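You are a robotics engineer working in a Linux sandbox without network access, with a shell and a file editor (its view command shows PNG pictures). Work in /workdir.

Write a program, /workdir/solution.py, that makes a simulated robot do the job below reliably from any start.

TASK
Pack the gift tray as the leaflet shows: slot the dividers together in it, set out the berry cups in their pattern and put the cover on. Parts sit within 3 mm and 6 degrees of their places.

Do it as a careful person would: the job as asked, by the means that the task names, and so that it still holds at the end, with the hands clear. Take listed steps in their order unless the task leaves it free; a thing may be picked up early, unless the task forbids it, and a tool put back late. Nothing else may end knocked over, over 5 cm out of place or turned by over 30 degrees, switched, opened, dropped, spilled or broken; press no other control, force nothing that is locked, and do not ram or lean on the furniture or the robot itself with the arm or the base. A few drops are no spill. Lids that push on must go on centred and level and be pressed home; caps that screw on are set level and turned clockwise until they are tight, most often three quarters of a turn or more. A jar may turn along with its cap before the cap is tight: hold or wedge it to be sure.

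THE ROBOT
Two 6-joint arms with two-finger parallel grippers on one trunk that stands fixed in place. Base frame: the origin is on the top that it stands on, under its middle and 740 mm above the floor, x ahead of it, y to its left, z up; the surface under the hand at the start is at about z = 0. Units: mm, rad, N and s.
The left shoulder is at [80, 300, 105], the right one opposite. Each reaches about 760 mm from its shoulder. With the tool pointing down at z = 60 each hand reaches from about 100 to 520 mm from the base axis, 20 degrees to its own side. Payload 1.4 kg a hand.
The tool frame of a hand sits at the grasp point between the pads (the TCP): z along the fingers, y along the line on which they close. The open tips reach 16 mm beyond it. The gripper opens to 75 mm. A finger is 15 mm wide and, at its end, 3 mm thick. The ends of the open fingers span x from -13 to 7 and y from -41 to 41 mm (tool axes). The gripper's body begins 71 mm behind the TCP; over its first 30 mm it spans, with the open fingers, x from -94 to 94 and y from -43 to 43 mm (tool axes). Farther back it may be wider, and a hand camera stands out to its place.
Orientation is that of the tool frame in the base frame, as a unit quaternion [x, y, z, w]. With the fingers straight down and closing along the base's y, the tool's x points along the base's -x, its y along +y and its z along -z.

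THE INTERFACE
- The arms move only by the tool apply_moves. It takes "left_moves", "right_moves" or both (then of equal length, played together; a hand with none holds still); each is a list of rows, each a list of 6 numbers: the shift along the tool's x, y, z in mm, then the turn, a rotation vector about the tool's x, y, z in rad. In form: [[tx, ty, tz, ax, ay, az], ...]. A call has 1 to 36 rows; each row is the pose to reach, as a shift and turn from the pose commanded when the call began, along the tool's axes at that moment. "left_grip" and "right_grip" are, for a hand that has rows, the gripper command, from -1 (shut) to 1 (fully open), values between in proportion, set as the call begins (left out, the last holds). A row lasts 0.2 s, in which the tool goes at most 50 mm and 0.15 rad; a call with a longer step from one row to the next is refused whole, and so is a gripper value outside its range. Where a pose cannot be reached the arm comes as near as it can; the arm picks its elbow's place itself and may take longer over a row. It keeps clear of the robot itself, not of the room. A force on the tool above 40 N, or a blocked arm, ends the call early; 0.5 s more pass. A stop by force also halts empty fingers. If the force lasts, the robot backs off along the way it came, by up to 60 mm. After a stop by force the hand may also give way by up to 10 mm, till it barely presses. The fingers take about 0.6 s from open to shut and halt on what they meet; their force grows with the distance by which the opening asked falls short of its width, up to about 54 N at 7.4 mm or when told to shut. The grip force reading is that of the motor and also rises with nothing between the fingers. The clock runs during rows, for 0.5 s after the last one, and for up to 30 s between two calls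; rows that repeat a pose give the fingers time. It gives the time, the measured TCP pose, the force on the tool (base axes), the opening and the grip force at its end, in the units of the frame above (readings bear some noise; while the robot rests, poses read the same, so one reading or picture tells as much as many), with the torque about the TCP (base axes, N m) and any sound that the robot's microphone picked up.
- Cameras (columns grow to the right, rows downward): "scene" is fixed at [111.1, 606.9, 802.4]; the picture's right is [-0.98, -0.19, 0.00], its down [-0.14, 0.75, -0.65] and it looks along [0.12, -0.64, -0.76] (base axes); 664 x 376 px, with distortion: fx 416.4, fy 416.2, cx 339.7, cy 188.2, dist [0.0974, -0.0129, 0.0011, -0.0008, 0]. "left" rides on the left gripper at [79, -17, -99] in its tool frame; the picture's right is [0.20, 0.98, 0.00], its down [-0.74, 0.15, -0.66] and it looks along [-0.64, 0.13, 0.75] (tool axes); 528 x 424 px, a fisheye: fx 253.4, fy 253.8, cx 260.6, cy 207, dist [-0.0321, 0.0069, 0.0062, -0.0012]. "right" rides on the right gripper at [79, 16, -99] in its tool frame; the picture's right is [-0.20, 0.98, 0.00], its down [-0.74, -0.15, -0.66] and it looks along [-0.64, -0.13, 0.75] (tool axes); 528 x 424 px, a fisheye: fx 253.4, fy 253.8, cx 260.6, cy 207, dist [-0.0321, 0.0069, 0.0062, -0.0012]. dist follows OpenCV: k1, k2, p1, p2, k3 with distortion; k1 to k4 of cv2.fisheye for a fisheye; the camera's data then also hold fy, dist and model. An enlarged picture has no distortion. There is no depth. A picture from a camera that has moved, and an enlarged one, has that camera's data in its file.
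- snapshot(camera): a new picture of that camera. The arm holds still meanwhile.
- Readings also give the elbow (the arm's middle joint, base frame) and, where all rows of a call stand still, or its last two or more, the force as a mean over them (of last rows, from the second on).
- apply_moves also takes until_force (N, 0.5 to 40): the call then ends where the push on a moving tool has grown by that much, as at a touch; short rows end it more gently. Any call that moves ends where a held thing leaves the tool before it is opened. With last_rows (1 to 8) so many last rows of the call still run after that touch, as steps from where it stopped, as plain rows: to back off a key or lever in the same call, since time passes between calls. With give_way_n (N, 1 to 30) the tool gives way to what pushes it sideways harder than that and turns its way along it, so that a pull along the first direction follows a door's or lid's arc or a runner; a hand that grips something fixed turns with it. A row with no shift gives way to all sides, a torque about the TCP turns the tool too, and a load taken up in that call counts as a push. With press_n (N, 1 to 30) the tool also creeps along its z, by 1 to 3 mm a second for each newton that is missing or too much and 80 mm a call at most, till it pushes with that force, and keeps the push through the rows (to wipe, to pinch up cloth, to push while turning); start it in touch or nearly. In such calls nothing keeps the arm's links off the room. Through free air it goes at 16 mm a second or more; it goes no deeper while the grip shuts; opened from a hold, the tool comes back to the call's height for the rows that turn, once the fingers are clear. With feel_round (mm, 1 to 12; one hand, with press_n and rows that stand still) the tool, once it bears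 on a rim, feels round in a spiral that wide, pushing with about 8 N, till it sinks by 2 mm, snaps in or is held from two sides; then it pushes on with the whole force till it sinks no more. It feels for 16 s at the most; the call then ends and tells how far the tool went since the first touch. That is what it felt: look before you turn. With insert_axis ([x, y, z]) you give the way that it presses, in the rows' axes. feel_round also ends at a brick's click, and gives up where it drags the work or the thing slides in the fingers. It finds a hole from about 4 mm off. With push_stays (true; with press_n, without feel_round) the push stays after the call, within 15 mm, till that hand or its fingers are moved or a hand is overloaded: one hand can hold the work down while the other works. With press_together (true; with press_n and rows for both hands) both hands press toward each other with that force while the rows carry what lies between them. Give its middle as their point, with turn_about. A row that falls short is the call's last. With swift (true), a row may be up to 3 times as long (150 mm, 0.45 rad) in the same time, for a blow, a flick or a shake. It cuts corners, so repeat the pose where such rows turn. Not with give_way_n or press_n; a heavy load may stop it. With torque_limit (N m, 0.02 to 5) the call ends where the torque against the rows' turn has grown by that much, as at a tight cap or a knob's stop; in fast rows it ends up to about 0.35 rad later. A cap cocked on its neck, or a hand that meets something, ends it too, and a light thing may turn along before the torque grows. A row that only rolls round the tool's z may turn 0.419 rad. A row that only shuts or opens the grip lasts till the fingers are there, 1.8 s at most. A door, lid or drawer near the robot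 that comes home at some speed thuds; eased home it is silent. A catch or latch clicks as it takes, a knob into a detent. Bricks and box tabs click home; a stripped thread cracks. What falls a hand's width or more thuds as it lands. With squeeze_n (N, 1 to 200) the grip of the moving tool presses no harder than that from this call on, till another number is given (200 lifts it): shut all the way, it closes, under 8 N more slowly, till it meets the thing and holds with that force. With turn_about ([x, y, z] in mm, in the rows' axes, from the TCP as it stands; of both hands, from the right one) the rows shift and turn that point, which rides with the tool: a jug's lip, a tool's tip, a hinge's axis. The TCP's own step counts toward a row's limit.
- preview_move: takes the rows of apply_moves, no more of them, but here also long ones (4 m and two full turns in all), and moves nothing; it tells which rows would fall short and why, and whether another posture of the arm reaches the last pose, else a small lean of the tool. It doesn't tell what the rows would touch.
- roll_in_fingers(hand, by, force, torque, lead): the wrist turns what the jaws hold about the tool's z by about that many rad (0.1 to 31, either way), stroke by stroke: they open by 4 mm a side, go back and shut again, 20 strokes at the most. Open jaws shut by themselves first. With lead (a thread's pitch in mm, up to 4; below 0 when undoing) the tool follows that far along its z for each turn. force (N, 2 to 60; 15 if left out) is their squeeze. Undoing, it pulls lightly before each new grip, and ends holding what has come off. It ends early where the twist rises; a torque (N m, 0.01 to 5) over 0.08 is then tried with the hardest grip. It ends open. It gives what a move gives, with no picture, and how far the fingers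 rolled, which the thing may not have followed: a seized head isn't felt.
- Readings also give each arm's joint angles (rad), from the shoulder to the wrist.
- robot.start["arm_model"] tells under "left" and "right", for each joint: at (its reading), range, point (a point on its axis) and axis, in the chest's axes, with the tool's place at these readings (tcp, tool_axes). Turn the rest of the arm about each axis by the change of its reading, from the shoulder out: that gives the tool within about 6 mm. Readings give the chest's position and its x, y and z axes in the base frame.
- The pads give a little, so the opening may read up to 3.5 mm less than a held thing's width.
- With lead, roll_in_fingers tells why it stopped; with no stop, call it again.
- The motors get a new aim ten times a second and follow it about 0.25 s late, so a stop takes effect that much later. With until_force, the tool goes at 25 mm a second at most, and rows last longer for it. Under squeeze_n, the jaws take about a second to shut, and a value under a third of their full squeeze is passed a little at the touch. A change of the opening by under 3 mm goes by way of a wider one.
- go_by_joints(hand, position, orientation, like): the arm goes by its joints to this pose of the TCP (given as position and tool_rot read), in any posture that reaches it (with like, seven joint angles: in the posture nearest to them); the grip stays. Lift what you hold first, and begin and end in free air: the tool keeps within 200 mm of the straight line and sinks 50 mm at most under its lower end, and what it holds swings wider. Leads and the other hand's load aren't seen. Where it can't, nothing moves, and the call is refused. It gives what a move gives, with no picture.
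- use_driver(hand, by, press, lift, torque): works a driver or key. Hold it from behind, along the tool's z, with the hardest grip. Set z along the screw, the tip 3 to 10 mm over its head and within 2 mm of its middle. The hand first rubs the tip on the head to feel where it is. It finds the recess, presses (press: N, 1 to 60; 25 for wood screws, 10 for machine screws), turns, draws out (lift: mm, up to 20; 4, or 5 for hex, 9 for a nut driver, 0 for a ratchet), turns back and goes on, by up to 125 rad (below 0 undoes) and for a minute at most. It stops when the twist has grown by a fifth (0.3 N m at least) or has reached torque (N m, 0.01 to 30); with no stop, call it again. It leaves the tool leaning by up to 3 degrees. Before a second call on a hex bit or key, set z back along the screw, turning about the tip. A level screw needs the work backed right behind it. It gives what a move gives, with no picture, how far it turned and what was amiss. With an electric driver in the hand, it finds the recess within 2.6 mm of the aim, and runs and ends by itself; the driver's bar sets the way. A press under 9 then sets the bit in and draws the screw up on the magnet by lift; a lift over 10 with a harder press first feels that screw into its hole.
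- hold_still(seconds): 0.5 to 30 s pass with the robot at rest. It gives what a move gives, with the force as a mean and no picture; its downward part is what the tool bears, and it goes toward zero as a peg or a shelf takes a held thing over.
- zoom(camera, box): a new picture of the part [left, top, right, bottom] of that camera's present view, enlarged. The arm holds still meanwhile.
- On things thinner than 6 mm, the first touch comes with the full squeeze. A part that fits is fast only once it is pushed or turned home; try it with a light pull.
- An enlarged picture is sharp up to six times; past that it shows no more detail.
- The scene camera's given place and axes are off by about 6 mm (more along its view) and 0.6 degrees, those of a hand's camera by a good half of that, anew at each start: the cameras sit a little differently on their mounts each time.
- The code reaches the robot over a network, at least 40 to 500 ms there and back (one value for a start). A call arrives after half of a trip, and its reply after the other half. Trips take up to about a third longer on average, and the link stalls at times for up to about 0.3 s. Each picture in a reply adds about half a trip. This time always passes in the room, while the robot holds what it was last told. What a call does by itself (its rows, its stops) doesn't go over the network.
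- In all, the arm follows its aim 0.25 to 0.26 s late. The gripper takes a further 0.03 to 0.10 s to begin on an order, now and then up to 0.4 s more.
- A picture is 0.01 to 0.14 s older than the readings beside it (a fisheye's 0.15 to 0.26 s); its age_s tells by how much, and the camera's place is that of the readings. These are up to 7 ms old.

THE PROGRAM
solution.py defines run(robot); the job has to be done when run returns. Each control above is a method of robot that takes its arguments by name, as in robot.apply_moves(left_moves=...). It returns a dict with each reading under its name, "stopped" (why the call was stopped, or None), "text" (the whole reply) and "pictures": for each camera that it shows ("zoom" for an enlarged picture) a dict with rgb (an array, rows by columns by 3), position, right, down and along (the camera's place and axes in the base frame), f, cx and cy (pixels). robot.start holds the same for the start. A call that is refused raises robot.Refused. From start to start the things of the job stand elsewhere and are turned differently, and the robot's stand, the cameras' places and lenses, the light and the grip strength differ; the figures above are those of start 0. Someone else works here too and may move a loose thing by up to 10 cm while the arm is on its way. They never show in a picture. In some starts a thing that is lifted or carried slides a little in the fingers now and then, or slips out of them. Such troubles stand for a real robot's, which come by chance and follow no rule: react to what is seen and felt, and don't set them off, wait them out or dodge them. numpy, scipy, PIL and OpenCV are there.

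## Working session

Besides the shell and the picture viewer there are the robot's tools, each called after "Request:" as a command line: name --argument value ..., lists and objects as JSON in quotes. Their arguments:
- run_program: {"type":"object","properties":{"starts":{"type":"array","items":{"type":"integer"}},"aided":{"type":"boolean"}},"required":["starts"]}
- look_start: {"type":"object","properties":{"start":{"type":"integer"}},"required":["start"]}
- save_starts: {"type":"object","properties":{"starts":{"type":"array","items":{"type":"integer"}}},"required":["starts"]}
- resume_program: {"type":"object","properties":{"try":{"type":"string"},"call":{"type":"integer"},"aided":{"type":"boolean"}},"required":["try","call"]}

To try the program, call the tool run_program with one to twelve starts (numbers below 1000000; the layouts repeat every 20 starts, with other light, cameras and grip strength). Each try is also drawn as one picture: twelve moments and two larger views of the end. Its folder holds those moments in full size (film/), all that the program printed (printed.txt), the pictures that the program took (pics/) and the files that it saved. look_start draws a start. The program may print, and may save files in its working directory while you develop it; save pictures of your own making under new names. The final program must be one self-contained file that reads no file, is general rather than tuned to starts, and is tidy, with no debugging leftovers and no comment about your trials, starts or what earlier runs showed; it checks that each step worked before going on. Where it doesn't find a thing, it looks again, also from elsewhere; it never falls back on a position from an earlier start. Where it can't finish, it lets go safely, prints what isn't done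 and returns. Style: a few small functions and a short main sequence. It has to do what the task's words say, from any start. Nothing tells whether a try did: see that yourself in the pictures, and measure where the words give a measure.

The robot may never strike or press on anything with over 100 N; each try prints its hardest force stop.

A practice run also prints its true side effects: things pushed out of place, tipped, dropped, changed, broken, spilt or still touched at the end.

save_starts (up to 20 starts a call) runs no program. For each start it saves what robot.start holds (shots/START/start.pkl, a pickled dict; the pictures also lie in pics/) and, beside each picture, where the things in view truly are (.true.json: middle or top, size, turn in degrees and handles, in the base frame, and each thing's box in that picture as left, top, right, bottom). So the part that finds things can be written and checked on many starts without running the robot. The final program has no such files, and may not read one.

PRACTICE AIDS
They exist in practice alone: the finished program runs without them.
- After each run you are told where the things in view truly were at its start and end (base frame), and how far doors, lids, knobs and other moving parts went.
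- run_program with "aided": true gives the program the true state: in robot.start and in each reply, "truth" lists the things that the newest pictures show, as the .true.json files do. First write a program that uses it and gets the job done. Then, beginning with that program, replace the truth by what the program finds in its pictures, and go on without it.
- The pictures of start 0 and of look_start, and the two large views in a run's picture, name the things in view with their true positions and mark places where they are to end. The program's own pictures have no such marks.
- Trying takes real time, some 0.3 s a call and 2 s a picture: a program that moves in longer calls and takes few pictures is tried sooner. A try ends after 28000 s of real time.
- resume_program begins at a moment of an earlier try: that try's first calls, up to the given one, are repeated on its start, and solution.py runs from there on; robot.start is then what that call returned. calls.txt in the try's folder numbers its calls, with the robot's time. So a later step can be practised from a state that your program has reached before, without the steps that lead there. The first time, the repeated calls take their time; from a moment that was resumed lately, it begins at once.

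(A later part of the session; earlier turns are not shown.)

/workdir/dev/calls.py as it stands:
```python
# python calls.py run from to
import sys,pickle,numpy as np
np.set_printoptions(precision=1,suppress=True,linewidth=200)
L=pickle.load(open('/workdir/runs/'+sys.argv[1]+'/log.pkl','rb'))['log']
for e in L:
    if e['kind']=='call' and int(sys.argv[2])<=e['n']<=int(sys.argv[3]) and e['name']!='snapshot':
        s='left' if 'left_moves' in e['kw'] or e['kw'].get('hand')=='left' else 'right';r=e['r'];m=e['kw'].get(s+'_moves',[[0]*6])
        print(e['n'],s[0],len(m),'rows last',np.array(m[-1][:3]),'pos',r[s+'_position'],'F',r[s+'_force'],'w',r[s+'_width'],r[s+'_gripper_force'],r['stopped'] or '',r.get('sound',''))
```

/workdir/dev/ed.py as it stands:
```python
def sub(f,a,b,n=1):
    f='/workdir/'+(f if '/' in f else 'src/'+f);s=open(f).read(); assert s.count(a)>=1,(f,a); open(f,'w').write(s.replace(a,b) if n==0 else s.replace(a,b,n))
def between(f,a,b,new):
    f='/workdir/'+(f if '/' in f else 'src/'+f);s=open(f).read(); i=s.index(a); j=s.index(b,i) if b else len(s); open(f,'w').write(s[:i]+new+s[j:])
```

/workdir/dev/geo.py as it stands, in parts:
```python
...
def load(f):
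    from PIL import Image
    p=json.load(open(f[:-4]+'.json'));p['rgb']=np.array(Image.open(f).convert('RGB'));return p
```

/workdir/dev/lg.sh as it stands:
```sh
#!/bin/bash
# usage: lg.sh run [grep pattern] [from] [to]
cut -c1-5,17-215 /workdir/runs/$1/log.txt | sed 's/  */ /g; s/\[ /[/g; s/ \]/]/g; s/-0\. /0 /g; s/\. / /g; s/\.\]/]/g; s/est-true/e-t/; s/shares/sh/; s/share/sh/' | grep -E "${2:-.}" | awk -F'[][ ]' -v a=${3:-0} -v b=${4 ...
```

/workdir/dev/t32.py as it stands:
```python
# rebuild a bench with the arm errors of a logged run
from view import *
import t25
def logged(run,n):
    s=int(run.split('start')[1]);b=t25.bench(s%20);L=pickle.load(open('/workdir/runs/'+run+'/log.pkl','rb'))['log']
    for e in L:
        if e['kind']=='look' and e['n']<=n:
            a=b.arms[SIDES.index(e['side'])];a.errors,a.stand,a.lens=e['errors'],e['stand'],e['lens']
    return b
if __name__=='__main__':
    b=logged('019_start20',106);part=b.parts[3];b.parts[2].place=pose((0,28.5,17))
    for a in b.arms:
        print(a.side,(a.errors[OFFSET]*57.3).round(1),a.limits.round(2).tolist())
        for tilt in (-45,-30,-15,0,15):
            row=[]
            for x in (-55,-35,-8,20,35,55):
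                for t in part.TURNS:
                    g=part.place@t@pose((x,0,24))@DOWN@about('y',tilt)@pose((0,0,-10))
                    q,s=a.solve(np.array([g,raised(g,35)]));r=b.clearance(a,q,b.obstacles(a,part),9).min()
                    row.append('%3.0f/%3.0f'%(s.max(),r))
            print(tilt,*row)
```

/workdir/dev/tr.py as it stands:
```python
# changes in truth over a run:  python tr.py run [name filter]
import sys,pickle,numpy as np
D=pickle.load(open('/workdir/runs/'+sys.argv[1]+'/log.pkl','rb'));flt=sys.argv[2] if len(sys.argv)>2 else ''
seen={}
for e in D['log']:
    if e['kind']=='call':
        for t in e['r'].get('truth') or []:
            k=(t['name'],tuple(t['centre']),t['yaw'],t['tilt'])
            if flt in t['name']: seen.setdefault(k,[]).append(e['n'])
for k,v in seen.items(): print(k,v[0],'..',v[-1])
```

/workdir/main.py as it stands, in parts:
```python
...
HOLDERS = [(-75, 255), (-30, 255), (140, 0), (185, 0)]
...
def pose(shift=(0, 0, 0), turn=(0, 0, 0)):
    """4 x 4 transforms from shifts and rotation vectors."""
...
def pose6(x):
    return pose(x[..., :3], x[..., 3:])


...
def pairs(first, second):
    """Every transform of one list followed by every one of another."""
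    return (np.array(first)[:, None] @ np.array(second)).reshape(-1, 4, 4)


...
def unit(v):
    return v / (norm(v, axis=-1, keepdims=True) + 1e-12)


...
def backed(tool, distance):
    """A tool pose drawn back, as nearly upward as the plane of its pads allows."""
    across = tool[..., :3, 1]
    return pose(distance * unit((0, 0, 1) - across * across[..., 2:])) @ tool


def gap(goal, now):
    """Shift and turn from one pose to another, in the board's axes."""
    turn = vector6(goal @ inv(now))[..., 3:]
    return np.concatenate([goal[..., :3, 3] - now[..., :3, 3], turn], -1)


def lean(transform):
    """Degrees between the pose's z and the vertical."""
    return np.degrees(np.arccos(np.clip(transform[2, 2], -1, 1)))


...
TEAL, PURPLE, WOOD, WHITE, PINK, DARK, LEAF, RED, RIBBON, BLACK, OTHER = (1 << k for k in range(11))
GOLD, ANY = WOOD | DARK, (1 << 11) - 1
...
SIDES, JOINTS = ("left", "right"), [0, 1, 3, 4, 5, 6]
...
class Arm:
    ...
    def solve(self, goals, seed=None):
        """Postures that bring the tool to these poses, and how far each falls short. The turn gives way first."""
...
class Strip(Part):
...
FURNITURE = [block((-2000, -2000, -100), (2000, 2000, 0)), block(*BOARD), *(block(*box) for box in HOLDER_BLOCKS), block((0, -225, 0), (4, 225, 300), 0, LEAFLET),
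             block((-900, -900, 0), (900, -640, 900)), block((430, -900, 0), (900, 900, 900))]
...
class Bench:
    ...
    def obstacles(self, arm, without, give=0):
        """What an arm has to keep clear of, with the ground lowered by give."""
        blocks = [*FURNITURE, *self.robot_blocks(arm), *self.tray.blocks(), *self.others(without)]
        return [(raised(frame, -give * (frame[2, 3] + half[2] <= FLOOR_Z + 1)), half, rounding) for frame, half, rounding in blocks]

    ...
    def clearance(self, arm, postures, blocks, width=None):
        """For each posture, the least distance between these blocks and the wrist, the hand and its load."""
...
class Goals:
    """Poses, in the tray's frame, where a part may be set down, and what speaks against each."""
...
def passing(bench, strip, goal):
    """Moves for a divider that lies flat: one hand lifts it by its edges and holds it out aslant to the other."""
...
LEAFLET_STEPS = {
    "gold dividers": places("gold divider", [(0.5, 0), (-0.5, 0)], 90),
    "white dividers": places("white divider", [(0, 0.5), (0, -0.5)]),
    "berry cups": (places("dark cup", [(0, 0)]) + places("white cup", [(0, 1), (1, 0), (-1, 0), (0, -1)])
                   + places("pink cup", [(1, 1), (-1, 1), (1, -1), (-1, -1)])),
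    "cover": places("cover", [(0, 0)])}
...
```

View /workdir/m.png

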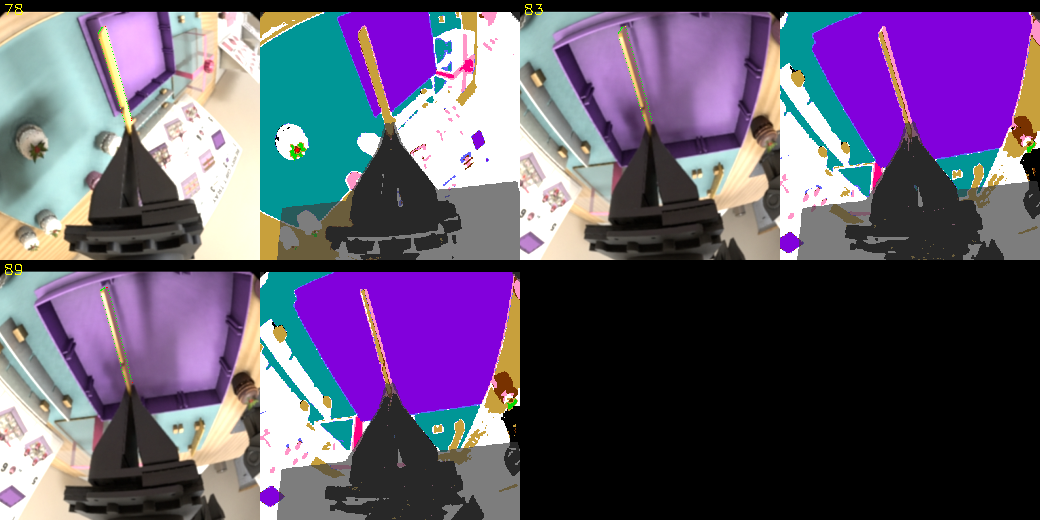

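```bash
cd /workdir/dev; ./lg.sh 021_start24 . 139 190 | cut -c1-190; ./lg.sh 021_start25 'PICK|PUT|NOT|FAIL|measure|inhand|found' 143 210 | cut -c1-190
```

```text
[139 look l sh 0.74 0.73 jump [-0.29 0.07 -0.15 0.04 0.09 -0.21] at [-92 210 157] tray [0.08 -0.7 0.04] e-t [0.11 -0.29 -0.49]
[139 FIND gold divider ok lean 116 [-65.4 172.1 24.8 -43.1 -131.8 82.1] e-t [0.18 0 -0.4] tilt 117 yaw -36.0
[139 found all
[139 PICK cover [108 254 13 0 0 -0] 56 goals cost 172 left tilt 15
[142 look l sh 0.39 0.00 jump [0.83 -0.91 -0.32 -0.1 -0.08 -0.06] at [105 252 142] tray [0.08 -0.7 0.04] 
[142 measure cover True sh 0.87 [109.95 253.73 13.44 0.21 -0.09 -0.17] e-t [-0.12 -1.43 1.44] tilt 0 yaw -90.0
[144 look l sh 0.38 0.00 jump [-0.04 0.26 0.11 0.04 -0.02 0.04] at [108 252 129] tray [0.08 -0.7 0.04] 
[144 measure cover True sh 0.85 [110.17 253.51 13.22 0.26 -0.01 -0.15] e-t [0.16 -1.69 1.22] tilt 0 yaw -90.0
[149 look l sh 0.36 0.00 jump [0.12 -0.28 -0.43 -0.05 0.02 -0.01] at [106 251 150] tray [0.08 -0.7 0.04] 
[149 inhand sh [0.84] w 38.4 [-19.86 0.07 -83.34 -4.01 14.72 -29.78] place [106.28 252.3 64.53 -0.15 1.3 -0.12] e-t [-0.72 -1.58 1.51] tilt 1 yaw -90.0
[149 PUT cover 56 left tilt 14
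[152 look l sh 0.38 0.00 jump [0.03 0.55 0.39 0.11 -0.07 -0.01] at [101 267 152] tray [0.08 -0.7 0.04] 
[152 inhand sh [0.83] w 38.4 [-19.71 -0.05 -83.38 -4.12 14.57 -29.81] place [102.62 268.28 66.23 -0.41 0.51 -0.14] e-t [0.01 -1.41 1.23] tilt 1 yaw -90.0
[158 look l sh 0.40 0.00 jump [-0.01 -0.36 -0.33 -0.06 0.04 0] at [102 268 128] tray [0.08 -0.7 0.04] 
[158 inhand sh [0.84] w 38.4 [-19.72 -0.01 -83.33 -4.07 14.6 -29.81] place [102.28 268.78 41.92 -0.34 0.94 0.04] e-t [0 -1.97 0.91] tilt 1 yaw -90.0
[164 look l sh 0.39 0.00 jump [-0.04 0.02 -0.25 0.04 0.06 -0.04] at [102 268 128] tray [0.08 -0.7 0.04] 
[164 inhand sh [0.84] w 38.4 [-19.76 0.01 -83.28 -4.07 14.6 -29.8] place [102.69 268.92 41.94 -0.41 0.75 -0.05] e-t [-0.74 -0.76 0.93] tilt 1 yaw -90.0
[170 look l sh 0.39 0.00 jump [0.1 -0.03 0.35 0.02 -0.06 0.02] at [102 268 127] tray [0.08 -0.7 0.04] 
[170 inhand sh [0.84] w 38.4 [-19.72 -0.03 -83.3 -4.11 14.56 -29.81] place [102.99 268.76 41.81 -0.32 0.69 -0.12] e-t [-0.48 -1 0.81] tilt 1 yaw -90.0
[176 look l sh 0.40 0.00 jump [-0.14 -0.06 -0.17 0.01 0.06 -0.02] at [102 267 128] tray [0.08 -0.7 0.04] 
[176 inhand sh [0.84] w 38.4 [-19.75 -0.01 -83.31 -4.08 14.59 -29.81] place [102.46 268.1 42.15 -0.35 0.85 -0.07] e-t [0.11 -1.63 1.14] tilt 1 yaw -90.0
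[182 look l sh 0.39 0.00 jump [0.21 -0.14 -0.04 0.01 -0.02 -0.02] at [102 269 101] tray [0.08 -0.7 0.04] 
[182 inhand sh [0.82] w 38.4 [-19.53 0.01 -83.37 -4.02 14.44 -29.81] place [104.01 269.97 15.53 -0.16 0.21 0.17] e-t [0.17 -0.9 0.53] tilt 1 yaw -90.0
[186 look l sh 0.41 0.00 jump [0.15 -0.09 0 0.02 -0.02 -0.02] at [102 267 155] tray [0.08 -0.7 0.04] 
[186 measure cover True sh 0.88 [104 269.49 13.25 0.29 0.01 0.05] e-t [0.01 -0.74 1.25] tilt 0 yaw -90.0
[186 PICK cover [104 269 13 0 0 0] 56 goals cost 172 left tilt 15
[189 look l sh 0.40 0.00 jump [0.02 -0.16 0.09 0 -0.01 -0.01] at [102 268 142] tray [0.08 -0.7 0.04] 
[189 measure cover True sh 0.88 [103.91 269.49 13.31 0.39 0.03 0.08] e-t [-0.06 -0.81 1.31] tilt 0 yaw -90.0
[143 measure gold divider True sh 0.82 [27.79 -1.04 17.08 -0.08 0.18 -90.06] e-t [-0.17 -1.06 0.08] tilt 0 yaw -90.0
[143 PICK cover [82 266 12 0 0 0] 56 goals cost 171 left tilt 15
[146 measure cover True sh 0.85 [82.71 266.43 12.94 0.05 -0.15 0.4] e-t [-0.41 -0.61 0.94] tilt 0 yaw -90.0
[148 measure cover True sh 0.84 [81.97 266.91 13.23 0.06 -0.09 0.54] e-t [-1.1 -0.14 1.23] tilt 0 yaw -90.0
[154 inhand sh [0.8] w 38.3 [-19.71 0.04 -82.83 -0.06 14.93 0.04] place [78.73 265.26 64.74 -0.27 1 0.43] e-t [-0.5 -0.53 0.74] tilt 1 yaw -89.0
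[154 PUT cover 56 left tilt 14
[158 inhand sh [0.81] w 38.3 [-19.7 0.01 -82.79 -0.08 14.87 0.03] place [103.01 224 64.73 -0.13 0.86 -0.39] e-t [-1.33 0.1 0.73] tilt 1 yaw -90.0
[164 inhand sh [0.81] w 38.3 [-19.76 0.04 -82.77 -0.07 14.91 0.05] place [104 224.27 42.98 -0.1 0.62 -0.38] e-t [-0.52 -0.65 0.98] tilt 1 yaw -90.0
[170 inhand sh [0.81] w 38.3 [-19.75 -0.01 -82.78 -0.1 14.91 0.04] place [102.6 224.16 42.88 -0.25 0.87 -0.18] e-t [-0.73 -0.65 0.87] tilt 1 yaw -90.0
[176 inhand sh [0.81] w 38.3 [-19.74 -0.03 -82.77 -0.11 14.9 0.04] place [103.64 225.14 43.59 -0.05 0.59 -0.15] e-t [-0.9 -0.83 0.58] tilt 1 yaw -90.0
[182 inhand sh [0.81] w 38.3 [-19.73 -0.02 -82.8 -0.11 14.91 0.05] place [103.06 224.98 43.18 -0.09 0.7 -0.06] e-t [-1.4 0.05 0.18] tilt 1 yaw -90.0
[188 inhand sh [0.81] w 38.3 [-19.68 -0.03 -82.8 -0.12 14.87 0.05] place [103.15 224.89 15.2 -0.02 0.61 -0.09] e-t [-0.38 -0.09 0.2] tilt 1 yaw -90.0
[194 inhand sh [0.81] w 38.3 [-19.66 -0.04 -82.82 -0.13 14.86 0.04] place [102.93 225.01 15.59 -0.05 0.61 -0.21] e-t [-0.6 0.05 0.59] tilt 1 yaw -90.0
[200 inhand sh [0.81] w 38.3 [-19.69 -0.04 -82.8 -0.13 14.87 0.06] place [102.84 225.41 15.71 -0.02 0.62 -0.28] e-t [-0.68 0.42 -0.29] tilt 1 yaw -90.0
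[206 inhand sh [0.81] w 38.3 [-19.69 -0.08 -82.79 -0.15 14.88 0.05] place [103.02 224.77 15.76 -0.21 0.58 -0.19] e-t [-0.53 -0.07 -0.24] tilt 1 yaw -90.0
[210 measure cover True sh 0.87 [101.7 224.13 12.53 -0.15 -0.18 -0.18] e-t [-0.43 0.25 0.53] tilt 0 yaw -90.0
[210 PICK gold divider [-30 255 12 0 0 90] 2 goals cost 16 left tilt 0
```

```bash
cd /workdir/dev; cat > t38.py <<'E'
# residual (commanded - read) after short trims, by load and reach
from view import *
import glob, collections
G=collections.defaultdict(list)
for run in sorted(glob.glob('/workdir/runs/019_*')+glob.glob('/workdir/runs/02[01]_*')):
    D=pickle.load(open(run+'/log.pkl','rb'));rd=lambda r,s:pose(r[s+'_position'],Rotation.from_quat(r[s+'_tool_rot']).as_rotvec())
    cmd={s:None for s in SIDES}
    for e in D['log']:
        if e['kind']!='call' or e['name']=='snapshot': continue
        r,kw=e['r'],e['kw']
        if e['name']=='go_by_joints': cmd[kw['hand']]=pose(kw['position'],Rotation.from_quat(kw['orientation']).as_rotvec());continue
        s='left' if 'left_moves' in kw else 'right';m=np.array(kw[s+'_moves'])
        if r['stopped']: cmd={s:None for s in SIDES};continue
        if cmd[s] is None: continue
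        cmd[s]=cmd[s]@pose6(m[-1]);now=rd(r,s)
        if 2<len(m)<6 and now[2,3]>60:
            g=gap(cmd[s],now);rad=unit((now[:3,3]-(60,300 if s=='left' else -300,0))*(1,1,0));tan=np.cross((0,0,1),rad);d=norm((now[:3,3]-(60,300 if s=='left' else -300,0))[:2])
            w=r[s+'_width'];f=r[s+'_gripper_force'];load='empty' if f<5 else 'strip' if w<3 else 'cover' if f>20 else 'cup'
            G[load,int(d//100)].append([g[:3]@rad,g[:3]@tan,g[2],g[3:]@tan*57.3,g[3:]@rad*57.3,g[5]*57.3])
for k in sorted(G): v=np.array(G[k]);print(k,len(v),'median',np.median(v,0),'sd',1.48*np.median(abs(v-np.median(v,0)),0))
E
OMP_NUM_THREADS=1 python t38.py
```

```text
('cover', 2) 81 median [ 1.33  0.12  2.09 -0.36  0.01  0.04] sd [0.23 0.39 0.77 0.16 0.06 0.09]
('cover', 3) 596 median [ 1.48  0.38  3.13 -0.7   0.01  0.04] sd [0.71 0.52 1.37 0.28 0.07 0.1 ]
('cover', 4) 42 median [ 1.14  0.19  4.62 -0.74  0.02 -0.02] sd [0.76 0.41 2.03 0.33 0.08 0.1 ]
('cup', 1) 4 median [ 0.34 -0.02 -0.41  0.15  0.05 -0.01] sd [0.25 0.14 0.74 0.14 0.1  0.08]
('cup', 2) 64 median [ 0.44 -0.01  0.43 -0.16 -0.01 -0.01] sd [0.6  0.59 0.99 0.17 0.12 0.16]
('cup', 3) 92 median [ 0.64 -0.1   0.66 -0.23 -0.01 -0.03] sd [0.73 0.73 1.28 0.19 0.11 0.09]
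('cup', 4) 93 median [ 0.62 -0.05  1.91 -0.29  0.01  0.03] sd [0.9  0.49 1.41 0.26 0.1  0.08]
('cup', 5) 21 median [ 1.   -0.27  3.43 -0.52 -0.04 -0.01] sd [0.79 0.3  1.21 0.22 0.12 0.15]
('empty', 1) 31 median [ 0.53  0.02  0.07 -0.13 -0.03  0.04] sd [0.62 0.65 0.7  0.27 0.13 0.17]
('empty', 2) 102 median [ 0.38 -0.04  0.66 -0.23 -0.01 -0.01] sd [0.69 0.61 0.57 0.25 0.13 0.15]
('empty', 3) 219 median [ 0.38  0.05  0.7  -0.18  0.01 -0.  ] sd [0.71 0.61 1.18 0.22 0.11 0.14]
('empty', 4) 74 median [ 0.68  0.08  1.66 -0.22 -0.02  0.06] sd [0.73 0.55 2.4  0.32 0.08 0.11]
('empty', 5) 14 median [ 0.43  0.02  2.72 -0.43 -0.01  0.  ] sd [1.34 0.84 3.4  0.41 0.07 0.12]
('strip', 2) 93 median [ 0.25 -0.01  0.58 -0.08 -0.    0.01] sd [0.61 0.5  0.59 0.18 0.08 0.09]
('strip', 3) 89 median [ 0.12 -0.1   0.48 -0.09  0.02 -0.01] sd [0.88 0.85 0.99 0.21 0.11 0.13]
('strip', 4) 45 median [ 0.04 -0.31  1.54 -0.27  0.   -0.06] sd [0.55 0.5  2.11 0.27 0.05 0.09]
('strip', 5) 72 median [ 0.6   0.24  1.47 -0.21  0.04  0.  ] sd [0.83 1.02 3.3  0.35 0.09 0.12]
```

```bash
cd /workdir/dev; ./lg.sh 021_start22 'PICK|PUT|NOT|FAIL|measure|inhand' 50 80 | cut -c1-190; python calls.py 021_start22 71 79; ./lg.sh 021_start21 'PICK|PUT|NOT|FAIL|measure|inhand' 52 100 | cut -c1-190;python calls.py 021_start21 66 74; ./lg.sh 021_start33 'look|FIND' 93 100 | cut -c1-120; cat > t39.py <<'E'
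# why no grasp: replay a find
from view import *
import t32
def state(run,n):
    b=t32.logged(run,n);L=pickle.load(open('/workdir/runs/'+run+'/log.pkl','rb'))['log']
    e=next(e for e in L if e['kind']=='find' and e['n']==n);s=Strip(e['name'],GOLD if 'gold' in e['name'] else WHITE,HOLDERS[0 if 'gold' in e['name'] else 2]);s.place=e['place']
    b.tray.place=[x for x in L if x['kind']=='look' and x['n']<=n][-1]['tray'];b.parts=[s];b.others=lambda w:e['others'][len(FURNITURE[2:-3]):]
    return b,s,Goals(LEAFLET_STEPS['gold dividers' if 'gold' in s.name else 'white dividers'][1][1]@s.TURNS)
CASES=[('021_start21',274),('021_start31',157),('021_start22',116),('021_start25',231),('021_start24',139)]
if __name__=='__main__':
  for run,n in CASES:
    b,s,g=state(run,n);print(run,n,'lean %.0f'%lean(s.place),s.place[:3,3])
    for grip in (s.GRIP,s.BY_EDGES):
      for a in b.arms:
        T=pairs(s.place@s.TURNS,grip.poses);ok=T[:,2,2]<-0.55
        if not ok.any(): continue
        T=T[ok];q,sh=a.solve(T);h,sh2=a.solve(backed(T,35),q);B=b.obstacles(a,s,grip.give);r=np.minimum(b.clearance(a,q,B,grip.wide),b.clearance(a,h,B,grip.wide));good=(sh<.5)&(sh2<.5)
        print('  ','edges' if grip.give else 'top',a.side,len(T),'reach',good.sum(),'best room',np.sort(r[good])[::-1][:4])
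    print('   passing',[(m.cost,len(m.goals.poses)) for m in passing(b,s,g)])
E
OMP_NUM_THREADS=1 python t39.py
```

```text
[50 PICK gold divider [24 22 32 64 72 94] 20 goals cost 60 left OTHERGRIP tilt 13
[53 measure gold divider True sh 0.99 [24.11 21.72 32.55 63.97 72.27 94.17] e-t [-0.67 -0.06 0.32] tilt 86 yaw 109.0
[55 measure gold divider True sh 0.99 [23.89 21.72 32.41 63.97 72.33 94.05] e-t [-0.88 -0.06 0.16] tilt 86 yaw 109.0
[64 inhand sh [0.95] w 27.4 [45.27 -13.9 -10.3 -0.28 127.27 127.26] place [23.41 20.93 67.7 64.01 72.49 93.77] e-t [-0.34 -0.87 0.41] tilt 87 yaw 109.0
[68 inhand sh [0.62] w 27.4 [45.4 -13.58 2.05 -16.24 119.15 119.12] place [-53.34 -70.98 107.05 43.1 13.76 4.52] e-t [-2.92 7.68 8.9] tilt 49 yaw 20.0
[68 PICK gold divider [-53 -71 107 43 14 5] 2 goals cost 27 right tilt 43
[71 measure gold divider False sh 0.00 [-53.34 -70.98 107.05 43.1 13.76 4.52] e-t [-2.92 7.68 8.9] tilt 49 yaw 20.0
[73 measure gold divider False sh 0.00 [-53.34 -70.98 107.05 43.1 13.76 4.52] e-t [-2.92 7.68 9.9] tilt 49 yaw 20.0
[79 FAILED the fingers have missed the gold divider
[79 PUT gold divider 4 left tilt 45
[79 FAILED the gold divider can't be set down as it is held
72 r 4 rows last [ 0.2  2.2 14.2] pos [207.2, -31.6, 164.1] F [1.2, -0.3, 0.5] w 14.3 0.0  
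74 r 4 rows last [-1.3  0.2 14.8] pos [206.3, -20.2, 155.4] F [-0.9, 0.3, -0.6] w 14.3 0.1  
75 r 4 rows last [-0.7 -0.1 17. ] pos [208.2, -8.8, 142.8] F [0.6, 0.0, 0.2] w 14.3 0.0  
76 r 3 rows last [ 0.  -0.1 -0. ] pos [206.8, -8.7, 142.9] F [0.7, 0.7, -0.4] w 14.3 0.1  
77 r 1 rows last [ 0. -0.  0.] pos [206.8, -8.7, 142.9] F [-0.2, 0.3, 0.2] w 0.0 26.7  
78 r 1 rows last [ 0. -0.  0.] pos [207.0, -8.8, 142.9] F [0.2, 0.3, 0.2] w 13.7 0.0  
79 r 7 rows last [  1.7   0.9 -50. ] pos [205.9, -44.6, 177.6] F [0.2, -0.1, 0.2] w 13.7 0.0  
[52 PICK gold divider [31 17 36 89 -1 17] 20 goals cost 61 left OTHERGRIP tilt 12
[55 measure gold divider True sh 0.81 [30.41 16.33 35.94 89.39 -1.58 17.49] e-t [-0.15 -0.46 1.2] tilt 88 yaw 10.0
[57 measure gold divider True sh 0.76 [30.43 16.02 36.17 89.42 -1.61 17.54] e-t [-0.12 -0.76 1.42] tilt 88 yaw 10.0
[71 inhand sh [0.66] w 27.5 [36.66 14.23 13.2 87.39 -25.36 25.32] place [22.83 14.34 92.62 87.71 -31.64 46.06] e-t [-10.81 -2.46 22.65] tilt 88 yaw 10.0
[73 !! apply_moves stopped in row 6 (left hand): the held thing left the tool; the commanded pose is now the measured one []
[75 FAILED the gold divider is not in the hand
[81 PICK gold divider [-29 -170 16 -6 -125 122] 20 goals cost 64 left OTHERGRIP tilt 1
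[84 measure gold divider True sh 0.88 [-28.96 -170.89 14.53 91.35 -4.55 -5.29] e-t [-0.48 -0.81 1.18] tilt 90 yaw -6.0
[86 measure gold divider True sh 0.87 [-28.65 -170.96 13.61 91.31 -4.85 -5.05] e-t [-0.18 -0.87 0.27] tilt 90 yaw -6.0
[94 inhand sh [0.97] w 27.7 [45.06 14.07 -15.03 90 -0.58 0.8] place [-28.31 -174.63 47.32 90.65 -5.58 -4.1] e-t [0.19 -0.54 1.13] tilt 93 yaw -6.0
[97 inhand sh [0.91] w 27.7 [45.55 14.11 -15.26 90.01 -0.55 0.8] place [-0.25 -180.98 96.92 45.4 8.19 18.6] e-t [0.2 0.58 1.66] tilt 48 yaw 19.0
[97 PICK gold divider [0 -181 97 45 8 19] 2 goals cost inf right tilt 50
[97 FAILED no hand can reach the gold divider
[97 PUT gold divider 4 left tilt 44
[97 FAILED the gold divider can't be set down as it is held
66 l 3 rows last [ 0.2 -0.2 -0. ] pos [278.9, 167.7, 44.3] F [-0.1, 0.1, -0.1] w 39.6 0.1  
67 l 3 rows last [ 0. -0. -0.] pos [279.1, 167.8, 44.3] F [-0.3, 0.1, 0.5] w 39.6 0.0  
68 l 3 rows last [-0.5  0.8  9. ] pos [282.2, 167.6, 37.4] F [1.6, 0.1, 1.8] w 39.7 0.6  
69 l 1 rows last [0. 0. 0.] pos [282.4, 168.5, 37.4] F [-0.1, 0.7, 0.3] w 27.5 12.4  
70 l 6 rows last [-12.6  -2.7 -32.8] pos [284.8, 168.4, 71.2] F [0.2, 0.3, 1.4] w 27.5 12.9  
72 l 20 rows last [  31.9 -127.3  -61.3] pos [260.5, 36.2, 125.2] F [2.7, -0.1, -0.1] w 27.3 6.9  
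73 l 6 rows last [-13.4  25.8  19.6] pos [257.0, 36.3, 95.2] F [-1.2, -0.2, -0.3] w 17.0 0.1 stopped in row 6 (left hand): the held thing left the tool; the commanded pose is now the measured one 
74 l 1 rows last [0 0 0] pos [257.4, 36.6, 95.0] F [-1.1, -0.7, 0.9] w 0.2 7.6  
[95 look l sh 0.49 0.76 jump [-0.18 0.52 0.26 -0.01 0.02 0.11] at [5 4 158] tray [0.37 -0.09 0.05] e-t [-0.37 0.27 -0.5]
[97 look l sh 0.60 0.89 jump [0.67 0.37 -0.45 0.04 -0.09 0.04] at [53 42 156] tray [0.27 -0.14 0] e-t [0.37 -0.09 -0.5]
[99 look l sh 0.62 0.91 jump [-0.51 0.11 -0.16 0.03 0.02 -0.08] at [30 49 157] tray [0.19 -0.3 0.03] e-t [0.27 -0.14 -0.
[99 FIND gold divider ok lean 7 [30 3.7 52.5 5.8 -5.4 89.8] e-t [1.1 1.95 22.37] tilt 9 yaw -90.0
021_start21 274 lean 92 [12.25 23.97 47.83]
   edges left 36 reach 17 best room [16.82 16.05 15.66 15.64]
   edges right 36 reach 0 best room []
   passing [(np.float64(55.375410240159574), 20), (np.float64(inf), 20)]
021_start31 157 lean 92 [38.91 16.48 47.6 ]
   edges left 36 reach 15 best room [5.62 5.17 4.96 0.62]
   edges right 36 reach 0 best room []
   passing [(np.float64(58.48420247633195), 20), (np.float64(inf), 20)]
021_start22 116 lean 112 [-40.71 -91.3   23.21]
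   edges left 36 reach 6 best room [-1.27 -1.76 -2.86 -2.98]
   edges right 36 reach 24 best room [-0.5  -1.27 -1.39 -1.45]
   passing [(np.float64(inf), 20), (np.float64(inf), 20)]
021_start25 231 lean 32 [-28.76 232.32  13.13]
   top left 128 reach 0 best room []
   top right 128 reach 0 best room []
   passing [(np.float64(inf), 20), (np.float64(inf), 20)]
021_start24 139 lean 116 [-65.41 172.14  24.77]
   edges left 36 reach 24 best room [-1.04 -1.46 -1.47 -2.11]
   edges right 36 reach 2 best room [-5.78 -7.82]
   passing [(np.float64(inf), 20), (np.float64(inf), 20)]
```

```bash
cd /workdir/dev; python - <<'E'
from ed import *
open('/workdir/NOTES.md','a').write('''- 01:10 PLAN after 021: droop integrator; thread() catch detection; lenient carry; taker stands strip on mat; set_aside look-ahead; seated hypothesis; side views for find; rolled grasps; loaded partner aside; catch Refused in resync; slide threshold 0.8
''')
E
for r in ../runs/01[6789]_*; do r=$(basename $r); ./lg.sh $r 'left the tool|not in the hand' | cut -c1-70 | sed "s/^/$r /"; done; ./lg.sh 019_start4 'PICK|PUT|inhand|!!|FAIL' 50 70 | cut -c1-170;  python calls.py 019_start4 56 64; ./lg.sh 019_start16 'PICK|PUT|inhand|!!|FAIL' 28 45 | cut -c1-170; python calls.py 019_start16 36 44; python tr.py 019_start4 strip; python tr.py 019_start16 strip
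```

```text
016_start1 [554 FAILED the white cup is not in the hand
017_start1 [270 FAILED the white cup is not in the hand
017_start1 [333 FAILED the white cup is not in the hand
018_start9 [407 !! apply_moves stopped in row 8 (right hand): the held thing left
018_start9 [409 FAILED the white cup is not in the hand
018_start9 [792 !! apply_moves stopped in row 23 (left hand): the held thing left
018_start9 [814 FAILED the cover is not in the hand
019_start13 [528 !! apply_moves stopped in row 36 (left hand): the held thing left
019_start13 [531 FAILED the pink cup is not in the hand
019_start16 [40 !! apply_moves stopped in row 8 (left hand): the held thing left t
019_start16 [44 FAILED the gold divider is not in the hand
019_start3 [256 !! apply_moves stopped in row 8 (right hand): the held thing left
019_start3 [258 FAILED the pink cup is not in the hand
019_start3 [378 !! apply_moves stopped in row 8 (right hand): the held thing left
019_start3 [380 FAILED the pink cup is not in the hand
019_start4 [64 !! apply_moves stopped in row 26 (left hand): the held thing left 
019_start4 [70 FAILED the gold divider is not in the hand
019_start9 [511 !! apply_moves stopped in row 3 (right hand): the held thing left
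019_start9 [513 FAILED the pink cup is not in the hand
[53 PICK gold divider [-75 255 12 0 0 90] 2 goals cost 16 left tilt 0
[63 inhand sh [0.89] w 0.8 [9.7 0.13 -30.3 0.01 0.18 -0.18] place [-75.07 254.31 48.41 0.05 0.85 90.08] e-t [0.07 -0.57 1.4] tilt 0 yaw -90.0
[63 PUT gold divider 2 left tilt 1
[64 !! apply_moves stopped in row 26 (left hand): the held thing left the tool; the commanded pose is now the measured one ['heard: thud']
[70 FAILED the gold divider is not in the hand
57 l 7 rows last [-2.9  0.2 49.8] pos [221.1, 418.9, 74.5] F [-0.1, 0.7, -0.8] w 9.0 0.1  
59 l 4 rows last [-1.3 -0.8 14.3] pos [220.7, 418.7, 60.4] F [0.2, -0.1, -0.2] w 9.0 0.0  
60 l 4 rows last [-1.  -0.1 16.9] pos [219.8, 418.6, 43.9] F [-0.2, -0.2, 0.2] w 9.0 0.0  
61 l 1 rows last [-0. -0.  0.] pos [221.0, 418.5, 43.9] F [0.6, -0.1, 0.5] w 0.8 58.4  
62 l 6 rows last [  2.9   0.1 -35.1] pos [221.1, 418.2, 79.0] F [0.3, 0.1, 0.2] w 0.8 58.6  
64 l 36 rows last [222.3 -47.   13.6] pos [267.7, 267.5, 148.0] F [0.2, 0.8, 0.4] w 0.1 44.4 stopped in row 26 (left hand): the held thing left the tool; the commanded pose is now the measured one 
[28 PICK gold divider [-30 255 12 0 0 90] 2 goals cost 16 left tilt 0
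[39 inhand sh [0.92] w 1.3 [8.03 -0.12 -29.51 -0.27 0.41 -0.12] place [-30.03 254.71 48.12 -0.28 0.42 89.98] e-t [-0.01 -0.19 1.12] tilt 1 yaw -90.0
[39 PUT gold divider 2 left tilt 0
[40 !! apply_moves stopped in row 8 (left hand): the held thing left the tool; the commanded pose is now the measured one []
[44 FAILED the gold divider is not in the hand
36 l 4 rows last [-0.6  1.4 16.9] pos [262.4, 334.6, 44.3] F [1.5, 0.6, 0.1] w 9.9 0.1  
37 l 1 rows last [ 0. -0.  0.] pos [264.2, 334.3, 44.8] F [0.3, -0.2, 0.3] w 1.3 37.0  
38 l 6 rows last [  0.9  -3.5 -34.7] pos [264.3, 333.4, 79.7] F [-0.4, -0.8, 0.1] w 1.3 37.0  
40 l 36 rows last [258.3 -28.    7.5] pos [272.4, 317.7, 153.6] F [1.9, -0.1, 1.0] w 0.0 43.1 stopped in row 8 (left hand): the held thing left the tool; the commanded pose is now the measured one 
41 l 1 rows last [0 0 0] pos [272.4, 317.3, 153.4] F [0.0, 0.1, -0.4] w 0.0 42.7  
42 l 36 rows last [174.2 -59.6  65.7] pos [297.1, 136.5, 94.7] F [-1.5, 1.5, -0.9] w 0.0 43.4  
43 l 15 rows last [-41.2 -34.7  23.7] pos [306.6, 77.2, 75.8] F [1.4, -0.5, -0.9] w 0.0 43.3  
44 l 1 rows last [-0.  0.  0.] pos [306.2, 77.0, 75.7] F [0.4, -1.1, 0.2] w 10.0 0.0  
('divider strip', (215.0, 435.0, 26.0), -90.0, 0) 1 .. 61
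('divider strip', (260.0, 435.0, 26.0), -90.0, 0) 1 .. 38
('divider strip', (430.0, 180.0, 26.0), -90.0, 0) 1 .. 134
('divider strip', (475.0, 180.0, 26.0), -90.0, 0) 1 .. 134
('divider strip', (260.0, 435.0, 60.0), -90.0, 1) 39 .. 40
('divider strip', (317.0, 177.0, 63.0), 90.0, 1) 41 .. 41
('divider strip', (319.0, 177.0, 62.0), 90.0, 0) 42 .. 42
('divider strip', (318.0, 177.0, 62.0), 90.0, 0) 43 .. 43
('divider strip', (317.0, 178.0, 63.0), 90.0, 0) 44 .. 44
('divider strip', (318.0, 177.0, 63.0), 90.0, 0) 45 .. 46
('divider strip', (317.0, 178.0, 62.0), 90.0, 1) 47 .. 47
('divider strip', (318.0, 180.0, 62.0), 90.0, 1) 48 .. 49
('divider strip', (318.0, 180.0, 31.0), 90.0, 0) 50 .. 134
('divider strip', (215.0, 435.0, 61.0), -90.0, 0) 62 .. 63
('divider strip', (270.0, 300.0, 26.0), 166.0, 0) 64 .. 134
('divider strip', (215.0, 335.0, 26.0), -90.0, 0) 1 .. 108
('divider strip', (260.0, 335.0, 26.0), -90.0, 0) 1 .. 36
('divider strip', (430.0, 80.0, 26.0), -90.0, 0) 1 .. 108
('divider strip', (475.0, 80.0, 26.0), -90.0, 0) 1 .. 108
('divider strip', (260.0, 335.0, 26.0), -90.0, 1) 37 .. 37
('divider strip', (260.0, 335.0, 61.0), -90.0, 1) 38 .. 39
('divider strip', (262.0, 335.0, 38.0), -90.0, 0) 40 .. 108
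```

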